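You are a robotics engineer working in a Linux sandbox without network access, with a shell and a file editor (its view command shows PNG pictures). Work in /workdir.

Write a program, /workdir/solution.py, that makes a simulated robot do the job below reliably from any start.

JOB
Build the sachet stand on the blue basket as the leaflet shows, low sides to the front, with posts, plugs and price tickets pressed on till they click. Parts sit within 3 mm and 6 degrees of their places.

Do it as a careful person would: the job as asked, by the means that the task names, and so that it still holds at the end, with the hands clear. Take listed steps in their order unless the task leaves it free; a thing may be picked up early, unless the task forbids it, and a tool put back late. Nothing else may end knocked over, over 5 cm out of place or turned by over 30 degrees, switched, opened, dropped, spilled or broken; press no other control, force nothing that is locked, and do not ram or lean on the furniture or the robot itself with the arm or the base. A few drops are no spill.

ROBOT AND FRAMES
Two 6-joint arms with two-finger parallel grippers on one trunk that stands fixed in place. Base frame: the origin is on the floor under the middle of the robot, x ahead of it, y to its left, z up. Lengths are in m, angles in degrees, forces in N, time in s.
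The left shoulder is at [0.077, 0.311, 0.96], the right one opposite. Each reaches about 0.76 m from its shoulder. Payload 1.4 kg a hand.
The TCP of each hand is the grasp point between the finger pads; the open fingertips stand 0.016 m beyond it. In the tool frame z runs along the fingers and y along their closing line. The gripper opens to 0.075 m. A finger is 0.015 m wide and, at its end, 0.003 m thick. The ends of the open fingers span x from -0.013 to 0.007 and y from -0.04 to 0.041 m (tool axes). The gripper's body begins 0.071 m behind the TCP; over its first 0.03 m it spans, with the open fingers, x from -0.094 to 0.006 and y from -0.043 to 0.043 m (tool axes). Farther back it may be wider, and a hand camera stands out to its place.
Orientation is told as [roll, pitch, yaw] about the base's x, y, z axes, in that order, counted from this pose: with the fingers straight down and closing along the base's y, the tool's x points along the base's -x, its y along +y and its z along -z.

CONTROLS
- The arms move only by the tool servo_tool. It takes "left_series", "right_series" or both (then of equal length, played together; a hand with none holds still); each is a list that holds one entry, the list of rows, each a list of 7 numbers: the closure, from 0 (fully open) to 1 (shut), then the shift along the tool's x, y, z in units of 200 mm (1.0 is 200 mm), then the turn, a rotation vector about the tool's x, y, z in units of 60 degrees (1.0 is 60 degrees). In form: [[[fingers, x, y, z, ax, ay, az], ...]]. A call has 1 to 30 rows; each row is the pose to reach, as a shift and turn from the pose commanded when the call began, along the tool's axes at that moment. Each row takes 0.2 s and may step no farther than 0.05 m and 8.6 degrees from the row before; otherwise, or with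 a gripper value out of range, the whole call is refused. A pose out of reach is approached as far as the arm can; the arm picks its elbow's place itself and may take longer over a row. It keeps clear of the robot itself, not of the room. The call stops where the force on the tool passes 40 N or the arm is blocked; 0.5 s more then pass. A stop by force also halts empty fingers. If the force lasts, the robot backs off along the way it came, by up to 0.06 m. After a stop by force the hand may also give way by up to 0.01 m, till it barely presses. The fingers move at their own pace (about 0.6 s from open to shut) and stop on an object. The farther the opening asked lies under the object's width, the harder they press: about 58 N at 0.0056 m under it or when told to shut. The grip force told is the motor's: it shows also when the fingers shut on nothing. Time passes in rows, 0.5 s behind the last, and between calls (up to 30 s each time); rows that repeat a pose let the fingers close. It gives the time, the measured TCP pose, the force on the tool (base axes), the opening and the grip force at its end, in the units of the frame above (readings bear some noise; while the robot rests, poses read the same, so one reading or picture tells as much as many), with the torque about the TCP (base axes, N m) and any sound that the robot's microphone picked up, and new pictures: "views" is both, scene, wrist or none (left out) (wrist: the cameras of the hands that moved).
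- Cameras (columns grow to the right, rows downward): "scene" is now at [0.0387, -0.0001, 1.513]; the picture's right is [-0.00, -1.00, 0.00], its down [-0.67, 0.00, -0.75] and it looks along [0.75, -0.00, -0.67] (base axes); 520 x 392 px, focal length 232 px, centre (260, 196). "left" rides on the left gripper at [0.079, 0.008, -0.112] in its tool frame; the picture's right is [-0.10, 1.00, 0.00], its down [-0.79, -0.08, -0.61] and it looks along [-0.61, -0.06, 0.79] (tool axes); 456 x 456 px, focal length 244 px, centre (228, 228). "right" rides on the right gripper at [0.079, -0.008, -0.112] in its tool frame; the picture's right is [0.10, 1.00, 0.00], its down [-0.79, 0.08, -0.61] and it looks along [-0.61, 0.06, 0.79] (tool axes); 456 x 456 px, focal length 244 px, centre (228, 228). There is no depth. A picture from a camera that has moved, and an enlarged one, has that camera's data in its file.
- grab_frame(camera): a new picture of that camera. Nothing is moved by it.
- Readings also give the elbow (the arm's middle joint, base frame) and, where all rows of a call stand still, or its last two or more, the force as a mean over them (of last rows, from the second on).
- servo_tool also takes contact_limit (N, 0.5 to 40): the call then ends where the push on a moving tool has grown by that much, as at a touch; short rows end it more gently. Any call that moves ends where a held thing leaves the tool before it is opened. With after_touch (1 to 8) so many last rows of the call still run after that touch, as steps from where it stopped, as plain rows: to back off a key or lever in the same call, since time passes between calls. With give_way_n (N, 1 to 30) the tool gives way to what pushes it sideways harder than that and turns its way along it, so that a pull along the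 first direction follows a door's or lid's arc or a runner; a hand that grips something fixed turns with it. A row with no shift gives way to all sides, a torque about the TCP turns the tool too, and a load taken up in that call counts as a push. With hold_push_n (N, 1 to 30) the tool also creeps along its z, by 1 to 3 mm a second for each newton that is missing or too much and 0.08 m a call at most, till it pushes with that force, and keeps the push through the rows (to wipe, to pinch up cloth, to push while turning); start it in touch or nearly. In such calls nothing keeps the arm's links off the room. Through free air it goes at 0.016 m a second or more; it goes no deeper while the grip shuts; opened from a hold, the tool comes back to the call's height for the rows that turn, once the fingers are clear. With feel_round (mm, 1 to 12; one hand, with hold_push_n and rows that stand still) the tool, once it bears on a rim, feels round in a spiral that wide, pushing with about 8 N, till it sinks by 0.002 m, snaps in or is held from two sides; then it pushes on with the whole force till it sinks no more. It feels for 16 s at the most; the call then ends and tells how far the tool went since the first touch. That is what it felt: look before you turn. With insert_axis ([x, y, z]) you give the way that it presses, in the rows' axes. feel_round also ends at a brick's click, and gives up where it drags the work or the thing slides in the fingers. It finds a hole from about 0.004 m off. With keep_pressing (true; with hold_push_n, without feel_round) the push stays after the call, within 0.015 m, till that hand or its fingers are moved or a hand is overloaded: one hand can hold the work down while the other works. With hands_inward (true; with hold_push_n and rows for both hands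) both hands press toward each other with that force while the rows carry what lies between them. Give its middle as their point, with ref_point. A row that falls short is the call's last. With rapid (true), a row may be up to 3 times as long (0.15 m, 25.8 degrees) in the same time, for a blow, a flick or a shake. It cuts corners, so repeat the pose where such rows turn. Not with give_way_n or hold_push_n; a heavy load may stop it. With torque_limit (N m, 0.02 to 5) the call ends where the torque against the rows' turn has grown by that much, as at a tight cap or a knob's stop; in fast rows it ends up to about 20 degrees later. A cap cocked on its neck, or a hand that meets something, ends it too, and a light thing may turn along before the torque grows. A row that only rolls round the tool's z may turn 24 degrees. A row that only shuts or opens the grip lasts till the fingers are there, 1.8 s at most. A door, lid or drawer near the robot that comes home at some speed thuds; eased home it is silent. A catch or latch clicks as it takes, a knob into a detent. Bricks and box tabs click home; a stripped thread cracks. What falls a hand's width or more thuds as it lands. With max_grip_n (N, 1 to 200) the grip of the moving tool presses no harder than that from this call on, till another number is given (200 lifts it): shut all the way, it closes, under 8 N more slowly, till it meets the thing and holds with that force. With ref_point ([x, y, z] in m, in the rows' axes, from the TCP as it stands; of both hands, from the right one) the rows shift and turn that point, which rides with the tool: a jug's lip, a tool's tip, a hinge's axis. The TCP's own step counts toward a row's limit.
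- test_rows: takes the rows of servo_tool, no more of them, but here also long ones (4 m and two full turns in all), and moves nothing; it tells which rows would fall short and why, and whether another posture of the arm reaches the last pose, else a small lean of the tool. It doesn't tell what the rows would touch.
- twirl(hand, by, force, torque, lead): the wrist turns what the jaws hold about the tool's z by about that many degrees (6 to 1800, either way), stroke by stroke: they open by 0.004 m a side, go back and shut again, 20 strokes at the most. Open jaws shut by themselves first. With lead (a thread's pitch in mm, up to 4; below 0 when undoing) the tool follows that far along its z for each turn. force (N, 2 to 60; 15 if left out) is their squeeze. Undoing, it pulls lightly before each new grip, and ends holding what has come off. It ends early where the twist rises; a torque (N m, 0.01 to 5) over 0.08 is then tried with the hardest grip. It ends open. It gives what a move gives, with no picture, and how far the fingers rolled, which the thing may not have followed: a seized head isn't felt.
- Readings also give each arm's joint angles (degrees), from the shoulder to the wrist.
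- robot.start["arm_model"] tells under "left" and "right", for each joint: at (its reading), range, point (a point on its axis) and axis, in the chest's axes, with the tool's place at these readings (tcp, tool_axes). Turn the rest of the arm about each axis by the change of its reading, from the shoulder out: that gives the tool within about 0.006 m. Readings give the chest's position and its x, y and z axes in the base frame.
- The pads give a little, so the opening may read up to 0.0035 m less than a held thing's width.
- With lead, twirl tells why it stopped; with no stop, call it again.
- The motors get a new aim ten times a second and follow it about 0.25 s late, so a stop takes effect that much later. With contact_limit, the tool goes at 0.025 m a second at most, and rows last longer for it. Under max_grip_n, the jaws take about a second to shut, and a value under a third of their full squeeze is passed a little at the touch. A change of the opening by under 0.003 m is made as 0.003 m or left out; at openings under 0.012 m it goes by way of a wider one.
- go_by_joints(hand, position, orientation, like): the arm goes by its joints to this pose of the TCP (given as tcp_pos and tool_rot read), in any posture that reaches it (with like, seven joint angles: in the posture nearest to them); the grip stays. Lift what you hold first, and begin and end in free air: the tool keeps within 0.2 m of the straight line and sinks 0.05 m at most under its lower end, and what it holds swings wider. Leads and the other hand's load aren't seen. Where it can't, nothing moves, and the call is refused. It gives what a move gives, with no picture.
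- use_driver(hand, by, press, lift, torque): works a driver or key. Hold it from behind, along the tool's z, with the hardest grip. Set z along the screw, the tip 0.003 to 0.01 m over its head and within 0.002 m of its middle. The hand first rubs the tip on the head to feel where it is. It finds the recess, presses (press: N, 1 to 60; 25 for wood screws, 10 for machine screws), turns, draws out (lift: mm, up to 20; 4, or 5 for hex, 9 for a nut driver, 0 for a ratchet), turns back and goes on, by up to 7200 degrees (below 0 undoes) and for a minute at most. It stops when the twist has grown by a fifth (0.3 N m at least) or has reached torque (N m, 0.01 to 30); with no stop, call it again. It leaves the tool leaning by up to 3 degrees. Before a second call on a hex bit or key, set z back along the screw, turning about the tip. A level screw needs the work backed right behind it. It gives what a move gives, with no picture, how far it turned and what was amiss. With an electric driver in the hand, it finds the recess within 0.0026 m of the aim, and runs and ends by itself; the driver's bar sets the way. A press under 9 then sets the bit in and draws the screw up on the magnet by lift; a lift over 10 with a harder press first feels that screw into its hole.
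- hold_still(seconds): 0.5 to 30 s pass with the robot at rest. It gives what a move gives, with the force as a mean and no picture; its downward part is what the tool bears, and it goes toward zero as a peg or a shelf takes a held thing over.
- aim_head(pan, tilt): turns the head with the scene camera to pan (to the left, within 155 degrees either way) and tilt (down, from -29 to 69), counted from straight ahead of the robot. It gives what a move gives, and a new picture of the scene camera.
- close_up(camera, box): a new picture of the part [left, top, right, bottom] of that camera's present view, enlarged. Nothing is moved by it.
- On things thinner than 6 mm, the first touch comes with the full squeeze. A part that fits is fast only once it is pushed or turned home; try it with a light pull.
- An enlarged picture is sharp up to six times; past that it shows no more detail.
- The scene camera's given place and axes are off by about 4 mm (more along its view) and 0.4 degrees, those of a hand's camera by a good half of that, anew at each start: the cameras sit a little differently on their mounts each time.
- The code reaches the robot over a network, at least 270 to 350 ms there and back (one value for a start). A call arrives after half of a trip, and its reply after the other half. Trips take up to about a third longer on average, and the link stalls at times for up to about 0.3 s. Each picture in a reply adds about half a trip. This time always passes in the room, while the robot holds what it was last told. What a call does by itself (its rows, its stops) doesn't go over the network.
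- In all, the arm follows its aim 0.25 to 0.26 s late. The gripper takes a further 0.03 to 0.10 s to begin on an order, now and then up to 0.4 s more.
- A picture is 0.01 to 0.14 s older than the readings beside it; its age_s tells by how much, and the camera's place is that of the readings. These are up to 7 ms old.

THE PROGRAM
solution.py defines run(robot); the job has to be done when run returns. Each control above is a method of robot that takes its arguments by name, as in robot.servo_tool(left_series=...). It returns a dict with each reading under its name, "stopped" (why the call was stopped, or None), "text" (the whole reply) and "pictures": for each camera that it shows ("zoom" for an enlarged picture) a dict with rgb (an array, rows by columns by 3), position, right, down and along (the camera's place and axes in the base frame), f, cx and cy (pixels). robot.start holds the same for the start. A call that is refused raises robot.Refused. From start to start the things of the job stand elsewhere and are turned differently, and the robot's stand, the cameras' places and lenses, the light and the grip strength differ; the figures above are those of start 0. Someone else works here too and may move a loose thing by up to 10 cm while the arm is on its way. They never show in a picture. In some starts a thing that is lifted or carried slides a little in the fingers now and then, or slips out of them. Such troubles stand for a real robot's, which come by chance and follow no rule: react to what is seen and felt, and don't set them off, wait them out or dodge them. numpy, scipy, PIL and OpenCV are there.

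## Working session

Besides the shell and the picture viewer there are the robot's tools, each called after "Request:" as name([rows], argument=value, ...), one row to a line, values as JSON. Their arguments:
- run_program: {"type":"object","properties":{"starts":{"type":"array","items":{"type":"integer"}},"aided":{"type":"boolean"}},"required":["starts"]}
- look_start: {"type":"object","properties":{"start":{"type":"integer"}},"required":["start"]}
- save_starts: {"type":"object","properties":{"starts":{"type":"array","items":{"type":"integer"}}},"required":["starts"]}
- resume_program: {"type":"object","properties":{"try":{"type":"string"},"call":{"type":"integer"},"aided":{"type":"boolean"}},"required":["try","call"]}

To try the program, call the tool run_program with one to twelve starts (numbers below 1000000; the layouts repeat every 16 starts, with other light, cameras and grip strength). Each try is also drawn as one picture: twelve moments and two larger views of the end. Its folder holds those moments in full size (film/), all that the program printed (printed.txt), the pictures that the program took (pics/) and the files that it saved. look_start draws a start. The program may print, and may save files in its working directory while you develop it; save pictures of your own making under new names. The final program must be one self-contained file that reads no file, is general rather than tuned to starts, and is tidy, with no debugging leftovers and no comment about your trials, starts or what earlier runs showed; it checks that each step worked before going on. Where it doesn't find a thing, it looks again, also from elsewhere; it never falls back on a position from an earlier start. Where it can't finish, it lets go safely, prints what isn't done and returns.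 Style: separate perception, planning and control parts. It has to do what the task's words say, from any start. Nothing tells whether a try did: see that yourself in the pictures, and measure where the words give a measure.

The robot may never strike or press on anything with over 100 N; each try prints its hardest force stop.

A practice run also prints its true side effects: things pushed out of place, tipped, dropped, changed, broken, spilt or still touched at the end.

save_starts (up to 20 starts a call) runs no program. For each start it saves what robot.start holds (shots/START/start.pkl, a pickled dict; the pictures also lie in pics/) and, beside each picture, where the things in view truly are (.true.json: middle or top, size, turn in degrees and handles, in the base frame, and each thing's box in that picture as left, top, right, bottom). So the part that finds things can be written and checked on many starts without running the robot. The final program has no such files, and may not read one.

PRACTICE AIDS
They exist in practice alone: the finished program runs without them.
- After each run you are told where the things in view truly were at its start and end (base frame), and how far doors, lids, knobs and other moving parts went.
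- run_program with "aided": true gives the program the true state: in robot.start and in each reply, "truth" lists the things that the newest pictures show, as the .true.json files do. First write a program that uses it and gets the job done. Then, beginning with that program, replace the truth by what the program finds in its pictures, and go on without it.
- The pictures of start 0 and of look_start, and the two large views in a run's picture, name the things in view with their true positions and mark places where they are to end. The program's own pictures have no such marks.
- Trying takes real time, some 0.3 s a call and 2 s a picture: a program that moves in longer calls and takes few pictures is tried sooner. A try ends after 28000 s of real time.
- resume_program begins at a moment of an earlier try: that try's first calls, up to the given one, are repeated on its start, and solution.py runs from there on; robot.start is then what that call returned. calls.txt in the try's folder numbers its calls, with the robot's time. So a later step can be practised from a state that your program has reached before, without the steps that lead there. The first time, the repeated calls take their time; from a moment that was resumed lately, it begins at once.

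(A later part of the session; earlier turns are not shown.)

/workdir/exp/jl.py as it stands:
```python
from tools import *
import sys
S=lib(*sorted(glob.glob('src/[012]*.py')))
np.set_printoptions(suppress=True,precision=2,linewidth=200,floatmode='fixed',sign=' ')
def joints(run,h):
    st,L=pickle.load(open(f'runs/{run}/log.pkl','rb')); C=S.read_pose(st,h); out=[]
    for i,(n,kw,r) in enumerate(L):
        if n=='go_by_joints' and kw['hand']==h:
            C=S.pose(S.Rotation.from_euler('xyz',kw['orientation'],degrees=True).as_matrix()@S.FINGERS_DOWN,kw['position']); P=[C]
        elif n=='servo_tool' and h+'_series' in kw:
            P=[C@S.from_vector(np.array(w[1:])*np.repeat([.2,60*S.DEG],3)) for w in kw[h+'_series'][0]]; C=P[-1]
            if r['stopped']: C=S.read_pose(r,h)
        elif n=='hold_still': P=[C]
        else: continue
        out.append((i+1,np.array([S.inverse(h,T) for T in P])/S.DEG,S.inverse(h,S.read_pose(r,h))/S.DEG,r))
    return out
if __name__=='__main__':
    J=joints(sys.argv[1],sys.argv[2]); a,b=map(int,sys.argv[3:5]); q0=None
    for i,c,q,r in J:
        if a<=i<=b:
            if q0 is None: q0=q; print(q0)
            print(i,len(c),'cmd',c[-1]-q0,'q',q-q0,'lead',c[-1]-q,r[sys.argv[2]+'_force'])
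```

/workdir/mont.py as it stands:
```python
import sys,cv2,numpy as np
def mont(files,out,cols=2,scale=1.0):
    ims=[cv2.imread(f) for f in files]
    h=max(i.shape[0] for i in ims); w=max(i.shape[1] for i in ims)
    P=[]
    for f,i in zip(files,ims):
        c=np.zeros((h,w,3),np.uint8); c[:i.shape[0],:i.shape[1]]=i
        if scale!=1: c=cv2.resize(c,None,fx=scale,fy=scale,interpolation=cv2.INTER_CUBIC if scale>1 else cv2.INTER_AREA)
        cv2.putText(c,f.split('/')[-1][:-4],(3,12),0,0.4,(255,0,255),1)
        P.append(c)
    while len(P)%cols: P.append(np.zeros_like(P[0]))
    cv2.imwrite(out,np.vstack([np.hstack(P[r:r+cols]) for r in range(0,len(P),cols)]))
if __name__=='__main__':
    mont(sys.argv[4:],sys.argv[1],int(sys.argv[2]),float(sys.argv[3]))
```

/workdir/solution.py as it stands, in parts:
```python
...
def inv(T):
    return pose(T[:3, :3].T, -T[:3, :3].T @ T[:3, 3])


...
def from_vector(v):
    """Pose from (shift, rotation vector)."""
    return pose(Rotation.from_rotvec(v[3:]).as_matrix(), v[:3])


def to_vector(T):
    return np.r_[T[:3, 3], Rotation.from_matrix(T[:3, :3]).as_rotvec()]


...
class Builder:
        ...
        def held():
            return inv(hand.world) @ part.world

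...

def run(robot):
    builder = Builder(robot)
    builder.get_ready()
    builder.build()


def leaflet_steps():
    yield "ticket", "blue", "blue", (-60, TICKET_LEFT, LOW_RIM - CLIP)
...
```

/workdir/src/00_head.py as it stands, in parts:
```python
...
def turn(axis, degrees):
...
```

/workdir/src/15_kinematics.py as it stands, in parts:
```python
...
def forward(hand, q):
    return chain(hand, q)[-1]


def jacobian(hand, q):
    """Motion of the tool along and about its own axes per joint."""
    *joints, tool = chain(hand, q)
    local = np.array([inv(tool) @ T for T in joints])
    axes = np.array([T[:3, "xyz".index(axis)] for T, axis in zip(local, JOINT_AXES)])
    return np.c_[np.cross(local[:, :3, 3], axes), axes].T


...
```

```bash
cd /workdir && cat > exp/t44.py <<'E'
from jl import *
rows=[]
for run in ('014_start0','014_start1','014_start5','014_start10','014_start12'):
  for h in S.HANDS:
    J=joints(run,h)
    for (i0,c0,q0,r0),(i,c,q,r) in zip(J,J[1:]):
        if np.abs(r[h+'_force']).max()>9 or np.abs(c[-1]-q).max()>3.5 or i<20: continue
        rows.append((q,q-q0,c[-1]-c0[-1],c[-1]-q,c0[-1]-q0,len(c),r[h+'_grasp_force'],i,run+h))
q,dq,dc,lead,lead0,n=[np.array([r[k] for r in rows]) for k in range(6)]
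still=np.abs(dc).max(1)<1e-3
print('still',still.sum(),'share moved>0.15',(np.abs(dq[still])>.15).mean(0),'rms',dq[still].std(0))
print('lead before',lead0[still].std(0),'after',lead[still].std(0))
for lo,hi in ((20,45),(45,60),(60,80),(80,100),(100,140)):
    for name,m0 in (('small',np.abs(dq).max(1)<2.5),('big',np.abs(dq).max(1)>2.5)):
        m=m0&(q[:,2]>lo)&(q[:,2]<=hi)&~still&(n<20); o=[]
        for j in range(6):
            k=m&(np.abs(dq[:,j])>.3); v=(lead[k,j]*np.sign(dq[k,j])); o.append('%5.2f+-%.2f'%(v.mean(),v.std()) if k.sum()>3 else '           ')
        print(lo,hi,name,m.sum(),*o,sep='\t')
m=(np.abs(dq[:,1:4])>.3).all(1)&(n<20); P=np.array([1.0,.42,.42]); e=lead[m,1:4]-np.sign(dq[m,1:4])*P
print(np.corrcoef(e.T)); X=np.array([(lambda T,Jm:np.r_[S.turn('z',-a[0])@T[:3,:3]@Jm[:3,1:4]@v*S.DEG*1e3,v.sum()])(S.forward('left',a*S.DEG),S.jacobian('left',a*S.DEG)) for a,v in zip(q[m],e)])
print('cart',X.mean(0),X.std(0)); print('autocorr',np.corrcoef(e[1:,1],e[:-1,1])[0,1]); print(np.percentile(X[:,0],[1,5,25,50,75,95,99]))
E
./py exp/t44.py
```

```text
still 284 share moved>0.15 [ 0.04  0.08  0.19  0.29  0.10  0.08] rms [ 0.06  0.11  0.22  0.24  0.10  0.08]
lead before [ 0.20  0.70  0.54  0.60  0.33  0.28] after [ 0.19  0.66  0.49  0.52  0.30  0.25]
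20	45	small	41	           	 0.78+-0.92	 0.32+-0.70	 0.24+-0.80	 0.27+-0.10	 0.40+-0.44
20	45	big	74	 0.15+-0.21	 0.78+-0.57	 0.27+-0.85	 0.43+-0.72	 0.35+-0.31	 0.41+-0.35
45	60	small	743	 0.20+-0.12	 0.96+-0.62	 0.48+-0.52	 0.70+-0.89	 0.31+-0.31	 0.26+-0.25
45	60	big	279	 0.25+-0.11	 0.97+-0.45	 0.58+-0.50	 0.62+-0.55	 0.41+-0.25	 0.39+-0.18
60	80	small	468	 0.18+-0.13	 0.92+-0.61	 0.50+-0.51	 0.51+-0.76	 0.21+-0.23	 0.28+-0.28
60	80	big	113	 0.23+-0.10	 1.12+-0.41	 0.56+-0.50	 0.69+-0.54	 0.48+-0.22	 0.41+-0.27
80	100	small	89	 0.34+-0.32	 0.96+-0.45	 0.35+-0.32	 0.65+-0.67	-0.01+-0.61	 0.37+-0.13
80	100	big	54	 0.26+-0.02	 0.98+-0.30	 0.52+-0.30	 0.75+-0.48	 0.52+-0.22	 0.49+-0.30
100	140	small	186	 0.27+-0.20	 0.88+-0.34	 0.43+-0.24	 0.57+-0.45	 0.34+-0.16	 0.22+-0.22
100	140	big	179	 0.19+-0.12	 0.82+-0.27	 0.53+-0.24	 0.71+-0.30	 0.32+-0.18	 0.34+-0.16
[[ 1.00 -0.28  0.51]
 [-0.28  1.00 -0.49]
 [ 0.51 -0.49  1.00]]
cart [ 1.18  0.00  3.18 -0.48] [ 2.06  0.00  4.99  0.79]
autocorr 0.13693028113594974
[-2.44 -1.06  0.17  0.89  1.66  6.13  9.05]
```

```bash
cd /workdir && cat > exp/t45.py <<'E'
from jl import *
K=np.array([80,80,80,10,10,10.])
def tl(h,q,r):
    q=q*S.DEG; R=S.forward(h,q)[:3,:3]; return S.jacobian(h,q).T@np.r_[R.T@r[h+'_force'],R.T@r[h+'_wrist_torque']]/K/S.DEG
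run,h,a,b=sys.argv[1],sys.argv[2],int(sys.argv[3]),int(sys.argv[4]); q0=None
for i,c,q,r in joints(run,h):
    if a<=i<=b:
        t=tl(h,q,r); print(i,'%2d'%len(c),'dq',(q-q0)[1:4],'lead',(c[-1]-q)[1:4],'felt',t[1:4],'diff',(t-c[-1]+q),'el %.0f'%q[2])
    q0=q
E
./py exp/t45.py 015_start9 right 520 535; ./py exp/t45.py 014_start1 left 727 734;  ./py exp/t45.py 015_start9 right 92 100
```

```text
520  2 dq [-0.00 -0.04  0.05] lead [-0.08 -0.06 -0.16] felt [ 0.69  0.94  4.86] diff [-0.51  0.78  1.00  5.02  1.13 -0.27] el 64
521 12 dq [-2.27 -2.72  5.08] lead [-1.37 -0.90  0.92] felt [ 1.20  0.75  1.74] diff [ 0.15  2.57  1.65  0.82 -0.52  0.12] el 61
525 10 dq [ 0.50 -0.01 -1.59] lead [ 1.33 -0.18 -0.04] felt [-0.67 -0.52 -1.62] diff [-0.60 -2.00 -0.35 -1.58  0.61 -0.20] el 61
526  5 dq [ 0.80  0.53  0.08] lead [ 1.10  0.34 -0.08] felt [-0.67 -0.59 -2.28] diff [-0.05 -1.77 -0.93 -2.20  0.23 -0.22] el 61
527  5 dq [ 0.29 -0.10  0.11] lead [ 0.88 -1.00  0.63] felt [ 0.13  0.76  5.53] diff [-0.04 -0.75  1.76  4.90 -0.08  0.05] el 61
528  7 dq [-0.21 -1.60  1.21] lead [-0.67 -0.11  0.01] felt [ 0.57  0.50  1.94] diff [-0.33  1.24  0.60  1.93  0.53 -0.53] el 60
529  6 dq [ 0.11  0.89 -0.50] lead [-1.07  0.62 -0.76] felt [-0.54 -1.15 -7.05] diff [-0.33  0.53 -1.77 -6.29  0.25 -0.48] el 61
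530  2 dq [-0.18  0.92 -0.74] lead [-0.89 -0.29 -0.02] felt [ 0.05 -0.53 -4.21] diff [-0.32  0.94 -0.23 -4.19  0.21 -0.31] el 62
531  9 dq [ 0.30  0.33 -0.53] lead [ 0.87  0.30 -0.92] felt [-0.04  0.72  5.82] diff [-0.70 -0.91  0.43  6.74  1.12 -0.53] el 62
532  6 dq [ 0.10  0.25  0.06] lead [ 2.40  1.22  2.02] felt [ -2.84  -2.79 -12.29] diff [ -0.02  -5.24  -4.01 -14.31   0.15   0.17] el 62
533  6 dq [ 0.18 -0.00 -0.07] lead [ 3.51  2.00  3.98] felt [-4.24 -2.86 -8.58] diff [  0.08  -7.76  -4.86 -12.55   0.14  -0.17] el 62
534  6 dq [ 0.05  0.26  0.39] lead [ 4.76  2.52  5.47] felt [-4.21 -2.49 -5.93] diff [ -0.27  -8.97  -5.01 -11.40   1.06  -0.43] el 62
535  6 dq [ 0.07  0.33  0.31] lead [ 5.98  2.97  7.04] felt [-5.60 -3.32 -7.94] diff [  0.18 -11.58  -6.29 -14.98   0.34   0.09] el 63
727 11 dq [ 1.04 -1.19  0.00] lead [ 1.41 -1.40  0.77] felt [-0.17  0.27  2.58] diff [-0.30 -1.58  1.67  1.81  2.33 -1.23] el 31
728  5 dq [ 0.91 -0.89 -1.10] lead [ 0.92 -0.31  0.41] felt [-0.58 -0.44 -1.82] diff [ 0.27 -1.50 -0.13 -2.24 -0.57  0.29] el 30
729  8 dq [-0.21  1.17  0.51] lead [-1.03  0.20  0.33] felt [ 0.53 -0.13 -2.36] diff [ 0.53  1.57 -0.33 -2.69 -2.91  0.94] el 31
730  5 dq [-0.06 -3.47  2.19] lead [-1.01  2.25 -0.91] felt [-0.21 -0.26 -1.59] diff [ 0.46  0.81 -2.51 -0.68 -0.77  0.43] el 28
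731 10 dq [-0.54  4.67 -2.93] lead [-1.01  0.13 -0.38] felt [ 0.68 -0.04 -1.77] diff [ 0.33  1.69 -0.17 -1.39 -2.65  0.70] el 32
732  9 dq [ 0.45 -3.30  1.98] lead [ 0.18  0.94 -0.24] felt [-0.24 -0.23 -1.30] diff [ 0.42 -0.43 -1.18 -1.06 -0.71  0.37] el 29
733  8 dq [ 0.15  2.68 -1.36] lead [-1.10  0.64 -0.34] felt [ 0.31 -0.20 -2.17] diff [ 0.79  1.41 -0.84 -1.83 -2.92  0.80] el 32
734  9 dq [-0.05 -2.16  1.48] lead [ 0.39 -0.20  0.03] felt [-0.49 -0.45 -2.25] diff [ 0.55 -0.87 -0.25 -2.28 -1.66  0.57] el 30
92 27 dq [-19.09  18.05  37.60] lead [-0.97  0.33  0.45] felt [-0.13 -0.72 -3.97] diff [ 0.42  0.84 -1.05 -4.42  0.17  0.05] el 118
94 14 dq [ 3.09  1.03 -3.62] lead [ 0.67  0.52 -0.98] felt [-0.14  0.12  1.10] diff [-0.09 -0.81 -0.39  2.07  0.03  0.20] el 119
95 10 dq [ 3.31  1.15 -4.67] lead [ 0.63  0.52 -0.87] felt [-0.44 -0.26 -0.47] diff [-0.62 -1.07 -0.78  0.39  0.22 -0.59] el 120
97  5 dq [ 0.68  0.34 -0.81] lead [ 0.65  0.43 -1.00] felt [-0.64 -0.32 -0.42] diff [-0.83 -1.29 -0.75  0.58  0.61 -1.07] el 120
98  4 dq [-0.03 -0.05 -0.34] lead [ 0.72 -0.42 -0.69] felt [-0.00  1.10  5.57] diff [-0.44 -0.72  1.52  6.25  0.10 -0.24] el 120
99  2 dq [ 0.03 -0.04 -0.38] lead [ 0.69 -0.38 -0.30] felt [-0.60 -0.23 -0.17] diff [-0.21 -1.29  0.15  0.14 -0.61 -0.14] el 120
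```

```bash
cd /workdir && ./py mont.py /tmp/m.png 3 0.7 runs/015_start0/fit026.jpg runs/015_start0/fit027.jpg runs/015_start9/fit026.jpg; ./py exp/jl.py 015_start0 left 69 76 | cut -c1-175; ./py -c "
import pickle
st,L=pickle.load(open('runs/015_start0/log.pkl','rb'))
for i,(n,kw,r) in list(enumerate(L,1))[68:77]:
    if 'time' in r: print(i,r['time'],r['left_tcp_pos'],r['left_tool_rot'],r['left_grip_width'],r['left_grasp_force'],r.get('heard'))
"; tail -5 runs/015_start0/printed.txt | cut -c1-200; ls runs/015_start0 | grep -v fit
```

```text
[-18.21  78.97  42.87 -15.32   6.77   0.11]
69 12 cmd [-0.22  1.18 -0.93  1.04 -0.55  0.14] q [ 0.00  0.00  0.00  0.00  0.00  0.00] lead [-0.22  1.18 -0.93  1.04 -0.55  0.14] [-2.9, 0.4, 2.1]
70 5 cmd [-0.23  1.54 -1.52  1.76 -0.58 -0.20] q [ 0.07  0.59 -0.93  1.14 -0.23 -0.00] lead [-0.30  0.95 -0.59  0.62 -0.35 -0.19] [-8.2, 3.3, 2.3]
71 2 cmd [-0.23  1.54 -1.52  1.76 -0.58 -0.20] q [ 0.08  0.79 -1.48  1.48 -0.12 -0.03] lead [-0.31  0.75 -0.04  0.28 -0.46 -0.16] [4.0, -0.5, -0.5]
73 8 cmd [-0.16 -1.89 -0.84  2.39 -0.56 -0.19] q [ 0.02 -0.06 -1.65  2.70 -0.17 -0.08] lead [-0.19 -1.83  0.81 -0.31 -0.39 -0.11] [8.9, -2.3, -3.6]
74 6 cmd [ 0.20 -3.46  0.08  2.72 -0.26 -0.08] q [ 0.21 -1.60 -0.13  3.12 -0.18 -0.05] lead [-0.00 -1.86  0.21 -0.40 -0.07 -0.03] [6.4, -2.4, -3.4]
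75 9 cmd [ 0.23 -6.47 -1.40  5.59  0.12 -0.02] q [ 0.35 -4.38 -1.55  6.04 -0.07  0.13] lead [-0.12 -2.09  0.15 -0.45  0.19 -0.15] [1.7, -0.1, -2.9]
76 1 cmd [ 0.25 -4.38 -1.55  6.04 -0.07  0.13] q [ 0.31 -4.25 -1.38  5.95 -0.11  0.15] lead [-0.06 -0.13 -0.17  0.09  0.04 -0.02] [-6.8, 2.1, 1.2]
69 213.7 [0.753, 0.0514, 0.822] [-6.4, -73.5, -18.6] 0.028 0.0 None
70 215.6 [0.753, 0.053, 0.8177] [-6.2, -72.7, -18.5] 0.028 0.1 None
71 217.0 [0.7535, 0.0526, 0.8183] [-6.4, -72.7, -18.4] 0.0145 57.4 None
73 220.2 [0.7535, 0.052, 0.8257] [-6.5, -72.5, -18.3] 0.0145 58.0 None
74 222.2 [0.7522, 0.055, 0.8312] [-6.4, -72.1, -18.2] 0.015 58.2 None
75 225.0 [0.7565, 0.0553, 0.8664] [-5.9, -73.4, -18.7] 0.0 44.3 None
76 226.6 [0.7559, 0.0551, 0.8638] [-5.8, -73.2, -18.8] 0.0 44.1 None
77 233.4 [0.6257, 0.3627, 0.9584] [8.0, -45.8, -14.4] 0.0 44.4 None
  File "solution.py", line 1510, in check_grips
    raise RuntimeError(f"the {part.name} slipped out of the hand")
RuntimeError: the yellow header slipped out of the hand

calls 86 pics 30 real 278 s cpu 70                                                                                                                                                                      
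calls.txt
film
film.png
log.pkl
pics
printed.txt
snaps.pkl
solution.py
```

View /tmp/m.png

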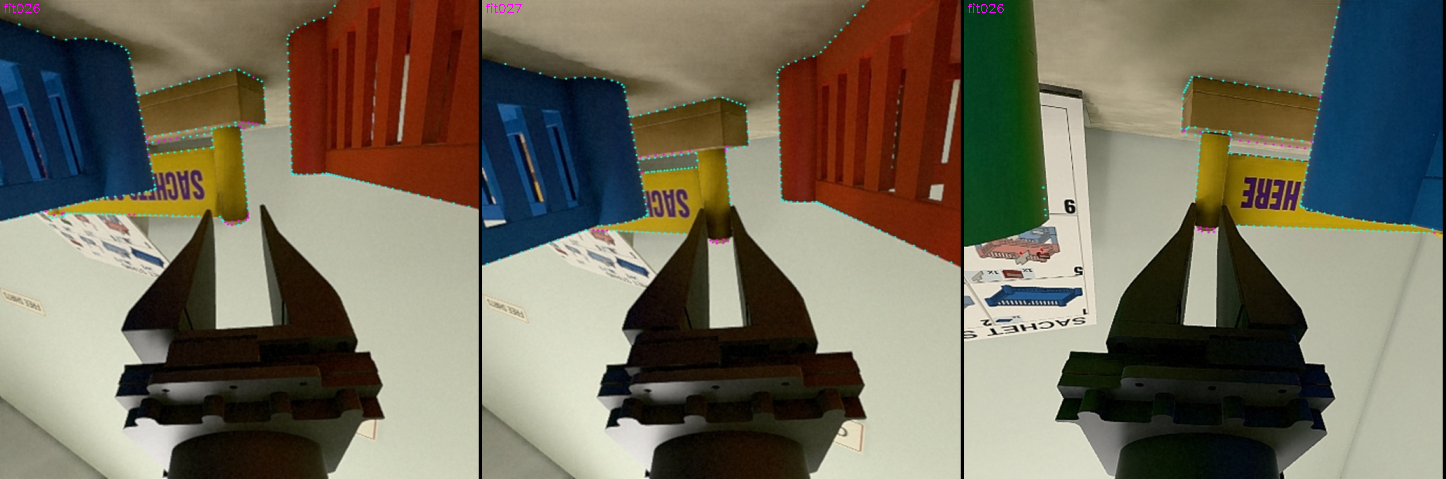

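```bash
cd /workdir
cat > exp/mk1.py <<'E'
from jl import *
st,L=pickle.load(open('runs/015_start0/log.pkl','rb'))
calls=[L[72][1]['left_series'][0],L[73][1]['left_series'][0]]
sc=np.repeat([.2,60*S.DEG],3); P=[S.from_vector(np.array(w[1:])*sc) for w in L[74][1]['left_series'][0]]; C=np.eye(4)
for a,b in ((0,2),(2,4),(4,9)):
    calls.append([[1.0,*(S.to_vector(S.inv(C)@T)/sc).tolist()] for T in P[a:b]]); C=P[b-1]
open('solution.py','w').write('''
def run(robot):
    for rows in %r:
        r=robot.servo_tool(left_series=[rows],views="wrist")
        print(r['time'],r['left_tcp_pos'],r['left_grip_width'],r['stopped'],[t for t in r.get('truth',[]) if 'header' in str(t)])
        robot.close_up(camera='scene',box=[230,175,295,224])
'''%calls)
E
./py exp/mk1.py
```

```text
(no output)
```

Request:
resume_program(try="015_start0", call=72, aided=true)

```text
start 0: the program ran to its end; ended at 230 s after 10 calls; force stops 0; side effects: stand sign is still touched; picture: runs/016_start0/film.png
truly, at the start (base frame, m): blue basket middle [0.635, -0.045, 0.762], turned -97.0 degrees; red basket middle [0.733, 0.218, 0.762], turned -117.0 degrees; basket divider middle [0.526, -0.256, 0.774], turned -94.0 degrees; green basket middle [0.692, -0.35, 0.762], turned -92.0 degrees; basket divider middle [0.523, -0.296, 0.774], turned -94.0 degrees; header sign middle [0.769, -0.043, 0.781], turned -90.0 degrees; blue price ticket middle [0.491, -0.106, 0.769], turned -96.0 degrees; blue post middle [0.488, 0.304, 0.788], turned -87.0 degrees; blue post middle [0.49, 0.264, 0.788], turned -87.0 degrees; blue post middle [0.492, 0.224, 0.788], turned -87.0 degrees; blue post middle [0.494, 0.184, 0.788], turned -87.0 degrees; red price ticket middle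 [0.503, 0.01, 0.769], turned -96.0 degrees; red post middle [0.532, 0.306, 0.788], turned -87.0 degrees; red post middle [0.534, 0.266, 0.788], turned -87.0 degrees; red post middle [0.536, 0.226, 0.788], turned -87.0 degrees; red post middle [0.538, 0.186, 0.788], turned -87.0 degrees
truly, at the end (base frame, m): blue basket middle [0.634, -0.044, 0.762], turned -97.0 degrees; basket divider middle [0.529, -0.216, 0.774], turned -94.0 degrees; red basket middle [0.733, 0.218, 0.762], turned -117.0 degrees; basket divider middle [0.526, -0.256, 0.774], turned -94.0 degrees; green basket middle [0.692, -0.35, 0.762], turned -92.0 degrees; basket divider middle [0.523, -0.296, 0.774], turned -94.0 degrees; header sign middle [0.771, -0.046, 0.824], turned -90.0 degrees; blue price ticket middle [0.58, 0.007, 0.773], turned -97.0 degrees; blue post middle [0.492, 0.224, 0.788], turned -87.0 degrees; blue post middle [0.494, 0.184, 0.788], turned -87.0 degrees; red price ticket middle [0.503, 0.01, 0.769], turned -96.0 degrees; red post middle [0.536, 0.226, 0.788], turned -87.0 degrees; red post middle [0.538, 0.186, 0.788], turned -87.0 degrees; green price ticket middle [0.497, -0.048, 0.769], turned -96.0 degrees; corner plug middle [0.459, -0.398, 0.764], turned -85.0 degrees; corner plug middle [0.502, -0.394, 0.764], turned -85.0 degrees
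220.0 [0.7536, 0.0524, 0.8256] 0.0145 None [{'name': 'header sign', 'centre': [0.769, -0.045, 0.787], 'size': [0.206, 0.016, 0.066], 'yaw': -90.0, 'tilt': 1, 'foot_top_z': [0.754, 0.82]}]
222.7 [0.7533, 0.0546, 0.8346] 0.015 None [{'name': 'header sign', 'centre': [0.769, -0.045, 0.796], 'size': [0.206, 0.016, 0.066], 'yaw': -90.0, 'tilt': 1, 'foot_top_z': [0.762, 0.829]}]
224.6 [0.754, 0.0555, 0.8442] 0.015 None [{'name': 'header sign', 'centre': [0.77, -0.045, 0.806], 'size': [0.206, 0.016, 0.066], 'yaw': -90.0, 'tilt': 1, 'foot_top_z': [0.772, 0.839]}]
226.5 [0.7542, 0.0544, 0.8536] 0.015 None [{'name': 'header sign', 'centre': [0.77, -0.045, 0.813], 'size': [0.206, 0.016, 0.066], 'yaw': -90.0, 'tilt': 1, 'foot_top_z': [0.78, 0.847]}]
229.0 [0.7546, 0.0545, 0.8632] 0.015 None [{'name': 'header sign', 'centre': [0.771, -0.046, 0.824], 'size': [0.206, 0.016, 0.066], 'yaw': -90.0, 'tilt': 0, 'foot_top_z': [0.79, 0.857]}]
```

```bash
cd /workdir && cat >> exp/mk1.py <<'E'
open('solution.py','w').write('''
import numpy as np
def run(robot):
    calls=%r
    for k in range(24):
        s=1-2*(k%%2); n=6 if k<12 else 2
        calls.append([[1,-0.15*s*i/n,0,-0.1*s*i/n,0,0,0] for i in range(1,n+1)])
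    for rows in calls:
        r=robot.servo_tool(left_series=[rows],views="wrist")
        print(r['time'],r['left_grip_width'],r['stopped'] or '',[(((np.array(t['centre'])-r['left_tcp_pos'])*1e3).round().tolist(),t['yaw'],t['tilt']) for t in r.get('truth',[]) if 'header' in str(t)])
'''%calls)
E
./py exp/mk1.py
```

```text
(no output)
```

Request:
resume_program(try="015_start0", call=72, aided=true)

```text
start 0: the program ran to its end; ended at 271 s after 29 calls; force stops 0; side effects: none; picture: runs/017_start0/film.png
truly, at the start (base frame, m): blue basket middle [0.635, -0.045, 0.762], turned -97.0 degrees; red basket middle [0.733, 0.218, 0.762], turned -117.0 degrees; basket divider middle [0.526, -0.256, 0.774], turned -94.0 degrees; green basket middle [0.692, -0.35, 0.762], turned -92.0 degrees; basket divider middle [0.523, -0.296, 0.774], turned -94.0 degrees; header sign middle [0.769, -0.043, 0.781], turned -90.0 degrees; blue price ticket middle [0.491, -0.106, 0.769], turned -96.0 degrees; blue post middle [0.488, 0.304, 0.788], turned -87.0 degrees; blue post middle [0.49, 0.264, 0.788], turned -87.0 degrees; blue post middle [0.492, 0.224, 0.788], turned -87.0 degrees; blue post middle [0.494, 0.184, 0.788], turned -87.0 degrees; red price ticket middle [0.503, 0.01, 0.769], turned -96.0 degrees; red post middle [0.532, 0.306, 0.788], turned -87.0 degrees; red post middle [0.534, 0.266, 0.788], turned -87.0 degrees; red post middle [0.536, 0.226, 0.788], turned -87.0 degrees; red post middle [0.538, 0.186, 0.788], turned -87.0 degrees
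truly, at the end (base frame, m): blue basket middle [0.634, -0.044, 0.762], turned -97.0 degrees; basket divider middle [0.529, -0.216, 0.774], turned -94.0 degrees; red basket middle [0.733, 0.218, 0.762], turned -117.0 degrees; basket divider middle [0.526, -0.256, 0.774], turned -94.0 degrees; green basket middle [0.692, -0.35, 0.762], turned -92.0 degrees; basket divider middle [0.523, -0.296, 0.774], turned -94.0 degrees; header sign middle [0.809, -0.056, 0.758], turned -90.0 degrees; blue price ticket middle [0.58, 0.007, 0.773], turned -97.0 degrees; blue post middle [0.492, 0.224, 0.788], turned -87.0 degrees; blue post middle [0.494, 0.184, 0.788], turned -87.0 degrees; red price ticket middle [0.503, 0.01, 0.769], turned -96.0 degrees; red post middle [0.536, 0.226, 0.788], turned -87.0 degrees; red post middle [0.538, 0.186, 0.788], turned -87.0 degrees; green price ticket middle [0.497, -0.048, 0.769], turned -96.0 degrees; corner plug middle [0.459, -0.398, 0.764], turned -85.0 degrees; corner plug middle [0.502, -0.394, 0.764], turned -85.0 degrees
220.0 0.0145  [([15.0, -97.0, -39.0], -90.0, 1)]
222.2 0.015  [([16.0, -100.0, -39.0], -90.0, 1)]
223.6 0.015  [([16.0, -99.0, -39.0], -90.0, 0)]
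225.0 0.015  [([17.0, -100.0, -39.0], -90.0, 0)]
227.0 0.015  [([16.0, -101.0, -40.0], -90.0, 0)]
229.1 0.0 stopped in row 4 (left hand): the held thing left the tool; the commanded pose is now the measured one [([58.0, -111.0, -136.0], -90.0, 111)]
231.4 0.0  [([46.0, -109.0, -114.0], -90.0, 111)]
233.6 0.0  [([58.0, -110.0, -124.0], -90.0, 111)]
235.8 0.0  [([46.0, -109.0, -114.0], -90.0, 111)]
238.0 0.0  [([58.0, -110.0, -125.0], -90.0, 111)]
240.3 0.0  [([46.0, -108.0, -113.0], -90.0, 111)]
242.5 0.0  [([61.0, -111.0, -121.0], -90.0, 111)]
244.7 0.0  [([45.0, -109.0, -114.0], -90.0, 111)]
246.9 0.0  [([58.0, -110.0, -125.0], -90.0, 111)]
249.2 0.0  [([47.0, -109.0, -112.0], -90.0, 111)]
251.4 0.0  [([57.0, -110.0, -125.0], -90.0, 111)]
253.6 0.0  [([46.0, -108.0, -116.0], -90.0, 111)]
255.0 0.0  [([60.0, -110.0, -123.0], -90.0, 111)]
256.5 0.0  [([47.0, -108.0, -115.0], -90.0, 111)]
257.9 0.0  [([59.0, -110.0, -121.0], -90.0, 111)]
259.3 0.0  [([47.0, -108.0, -115.0], -90.0, 111)]
260.7 0.0  [([62.0, -112.0, -117.0], -90.0, 111)]
262.1 0.0  [([47.0, -109.0, -113.0], -90.0, 111)]
263.6 0.0  [([59.0, -110.0, -123.0], -90.0, 111)]
265.1 0.0  [([45.0, -109.0, -115.0], -90.0, 111)]
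266.6 0.0  [([58.0, -110.0, -123.0], -90.0, 111)]
268.0 0.0  [([47.0, -109.0, -112.0], -90.0, 111)]
269.4 0.0  [([58.0, -111.0, -126.0], -90.0, 111)]
270.8 0.0  [([46.0, -109.0, -117.0], -90.0, 111)]
```

```bash
cd /workdir && ls && wc -l src/* && cat exp/opt.py
```

```text
bak
build.py
dev.py
exp
mont.py
pics
py
runs
shots
show.sh
solution.py
src
start0
tools.py
  240 src/00_head.py
  168 src/10_models.py
   54 src/15_kinematics.py
  308 src/20_perception.py
  251 src/25_eyes.py
  248 src/30_planning.py
  151 src/40_control.py
  269 src/50_job.py
 1689 total
def leaflet_steps():
    yield "ticket", "blue", "blue", (-60, TICKET_LEFT, LOW_RIM - CLIP)
    yield "header", "yellow", "blue", (60, 0, RIM - PEG)
    yield "plug", "white", "blue", (-60, 95, RIM - PEG)
```

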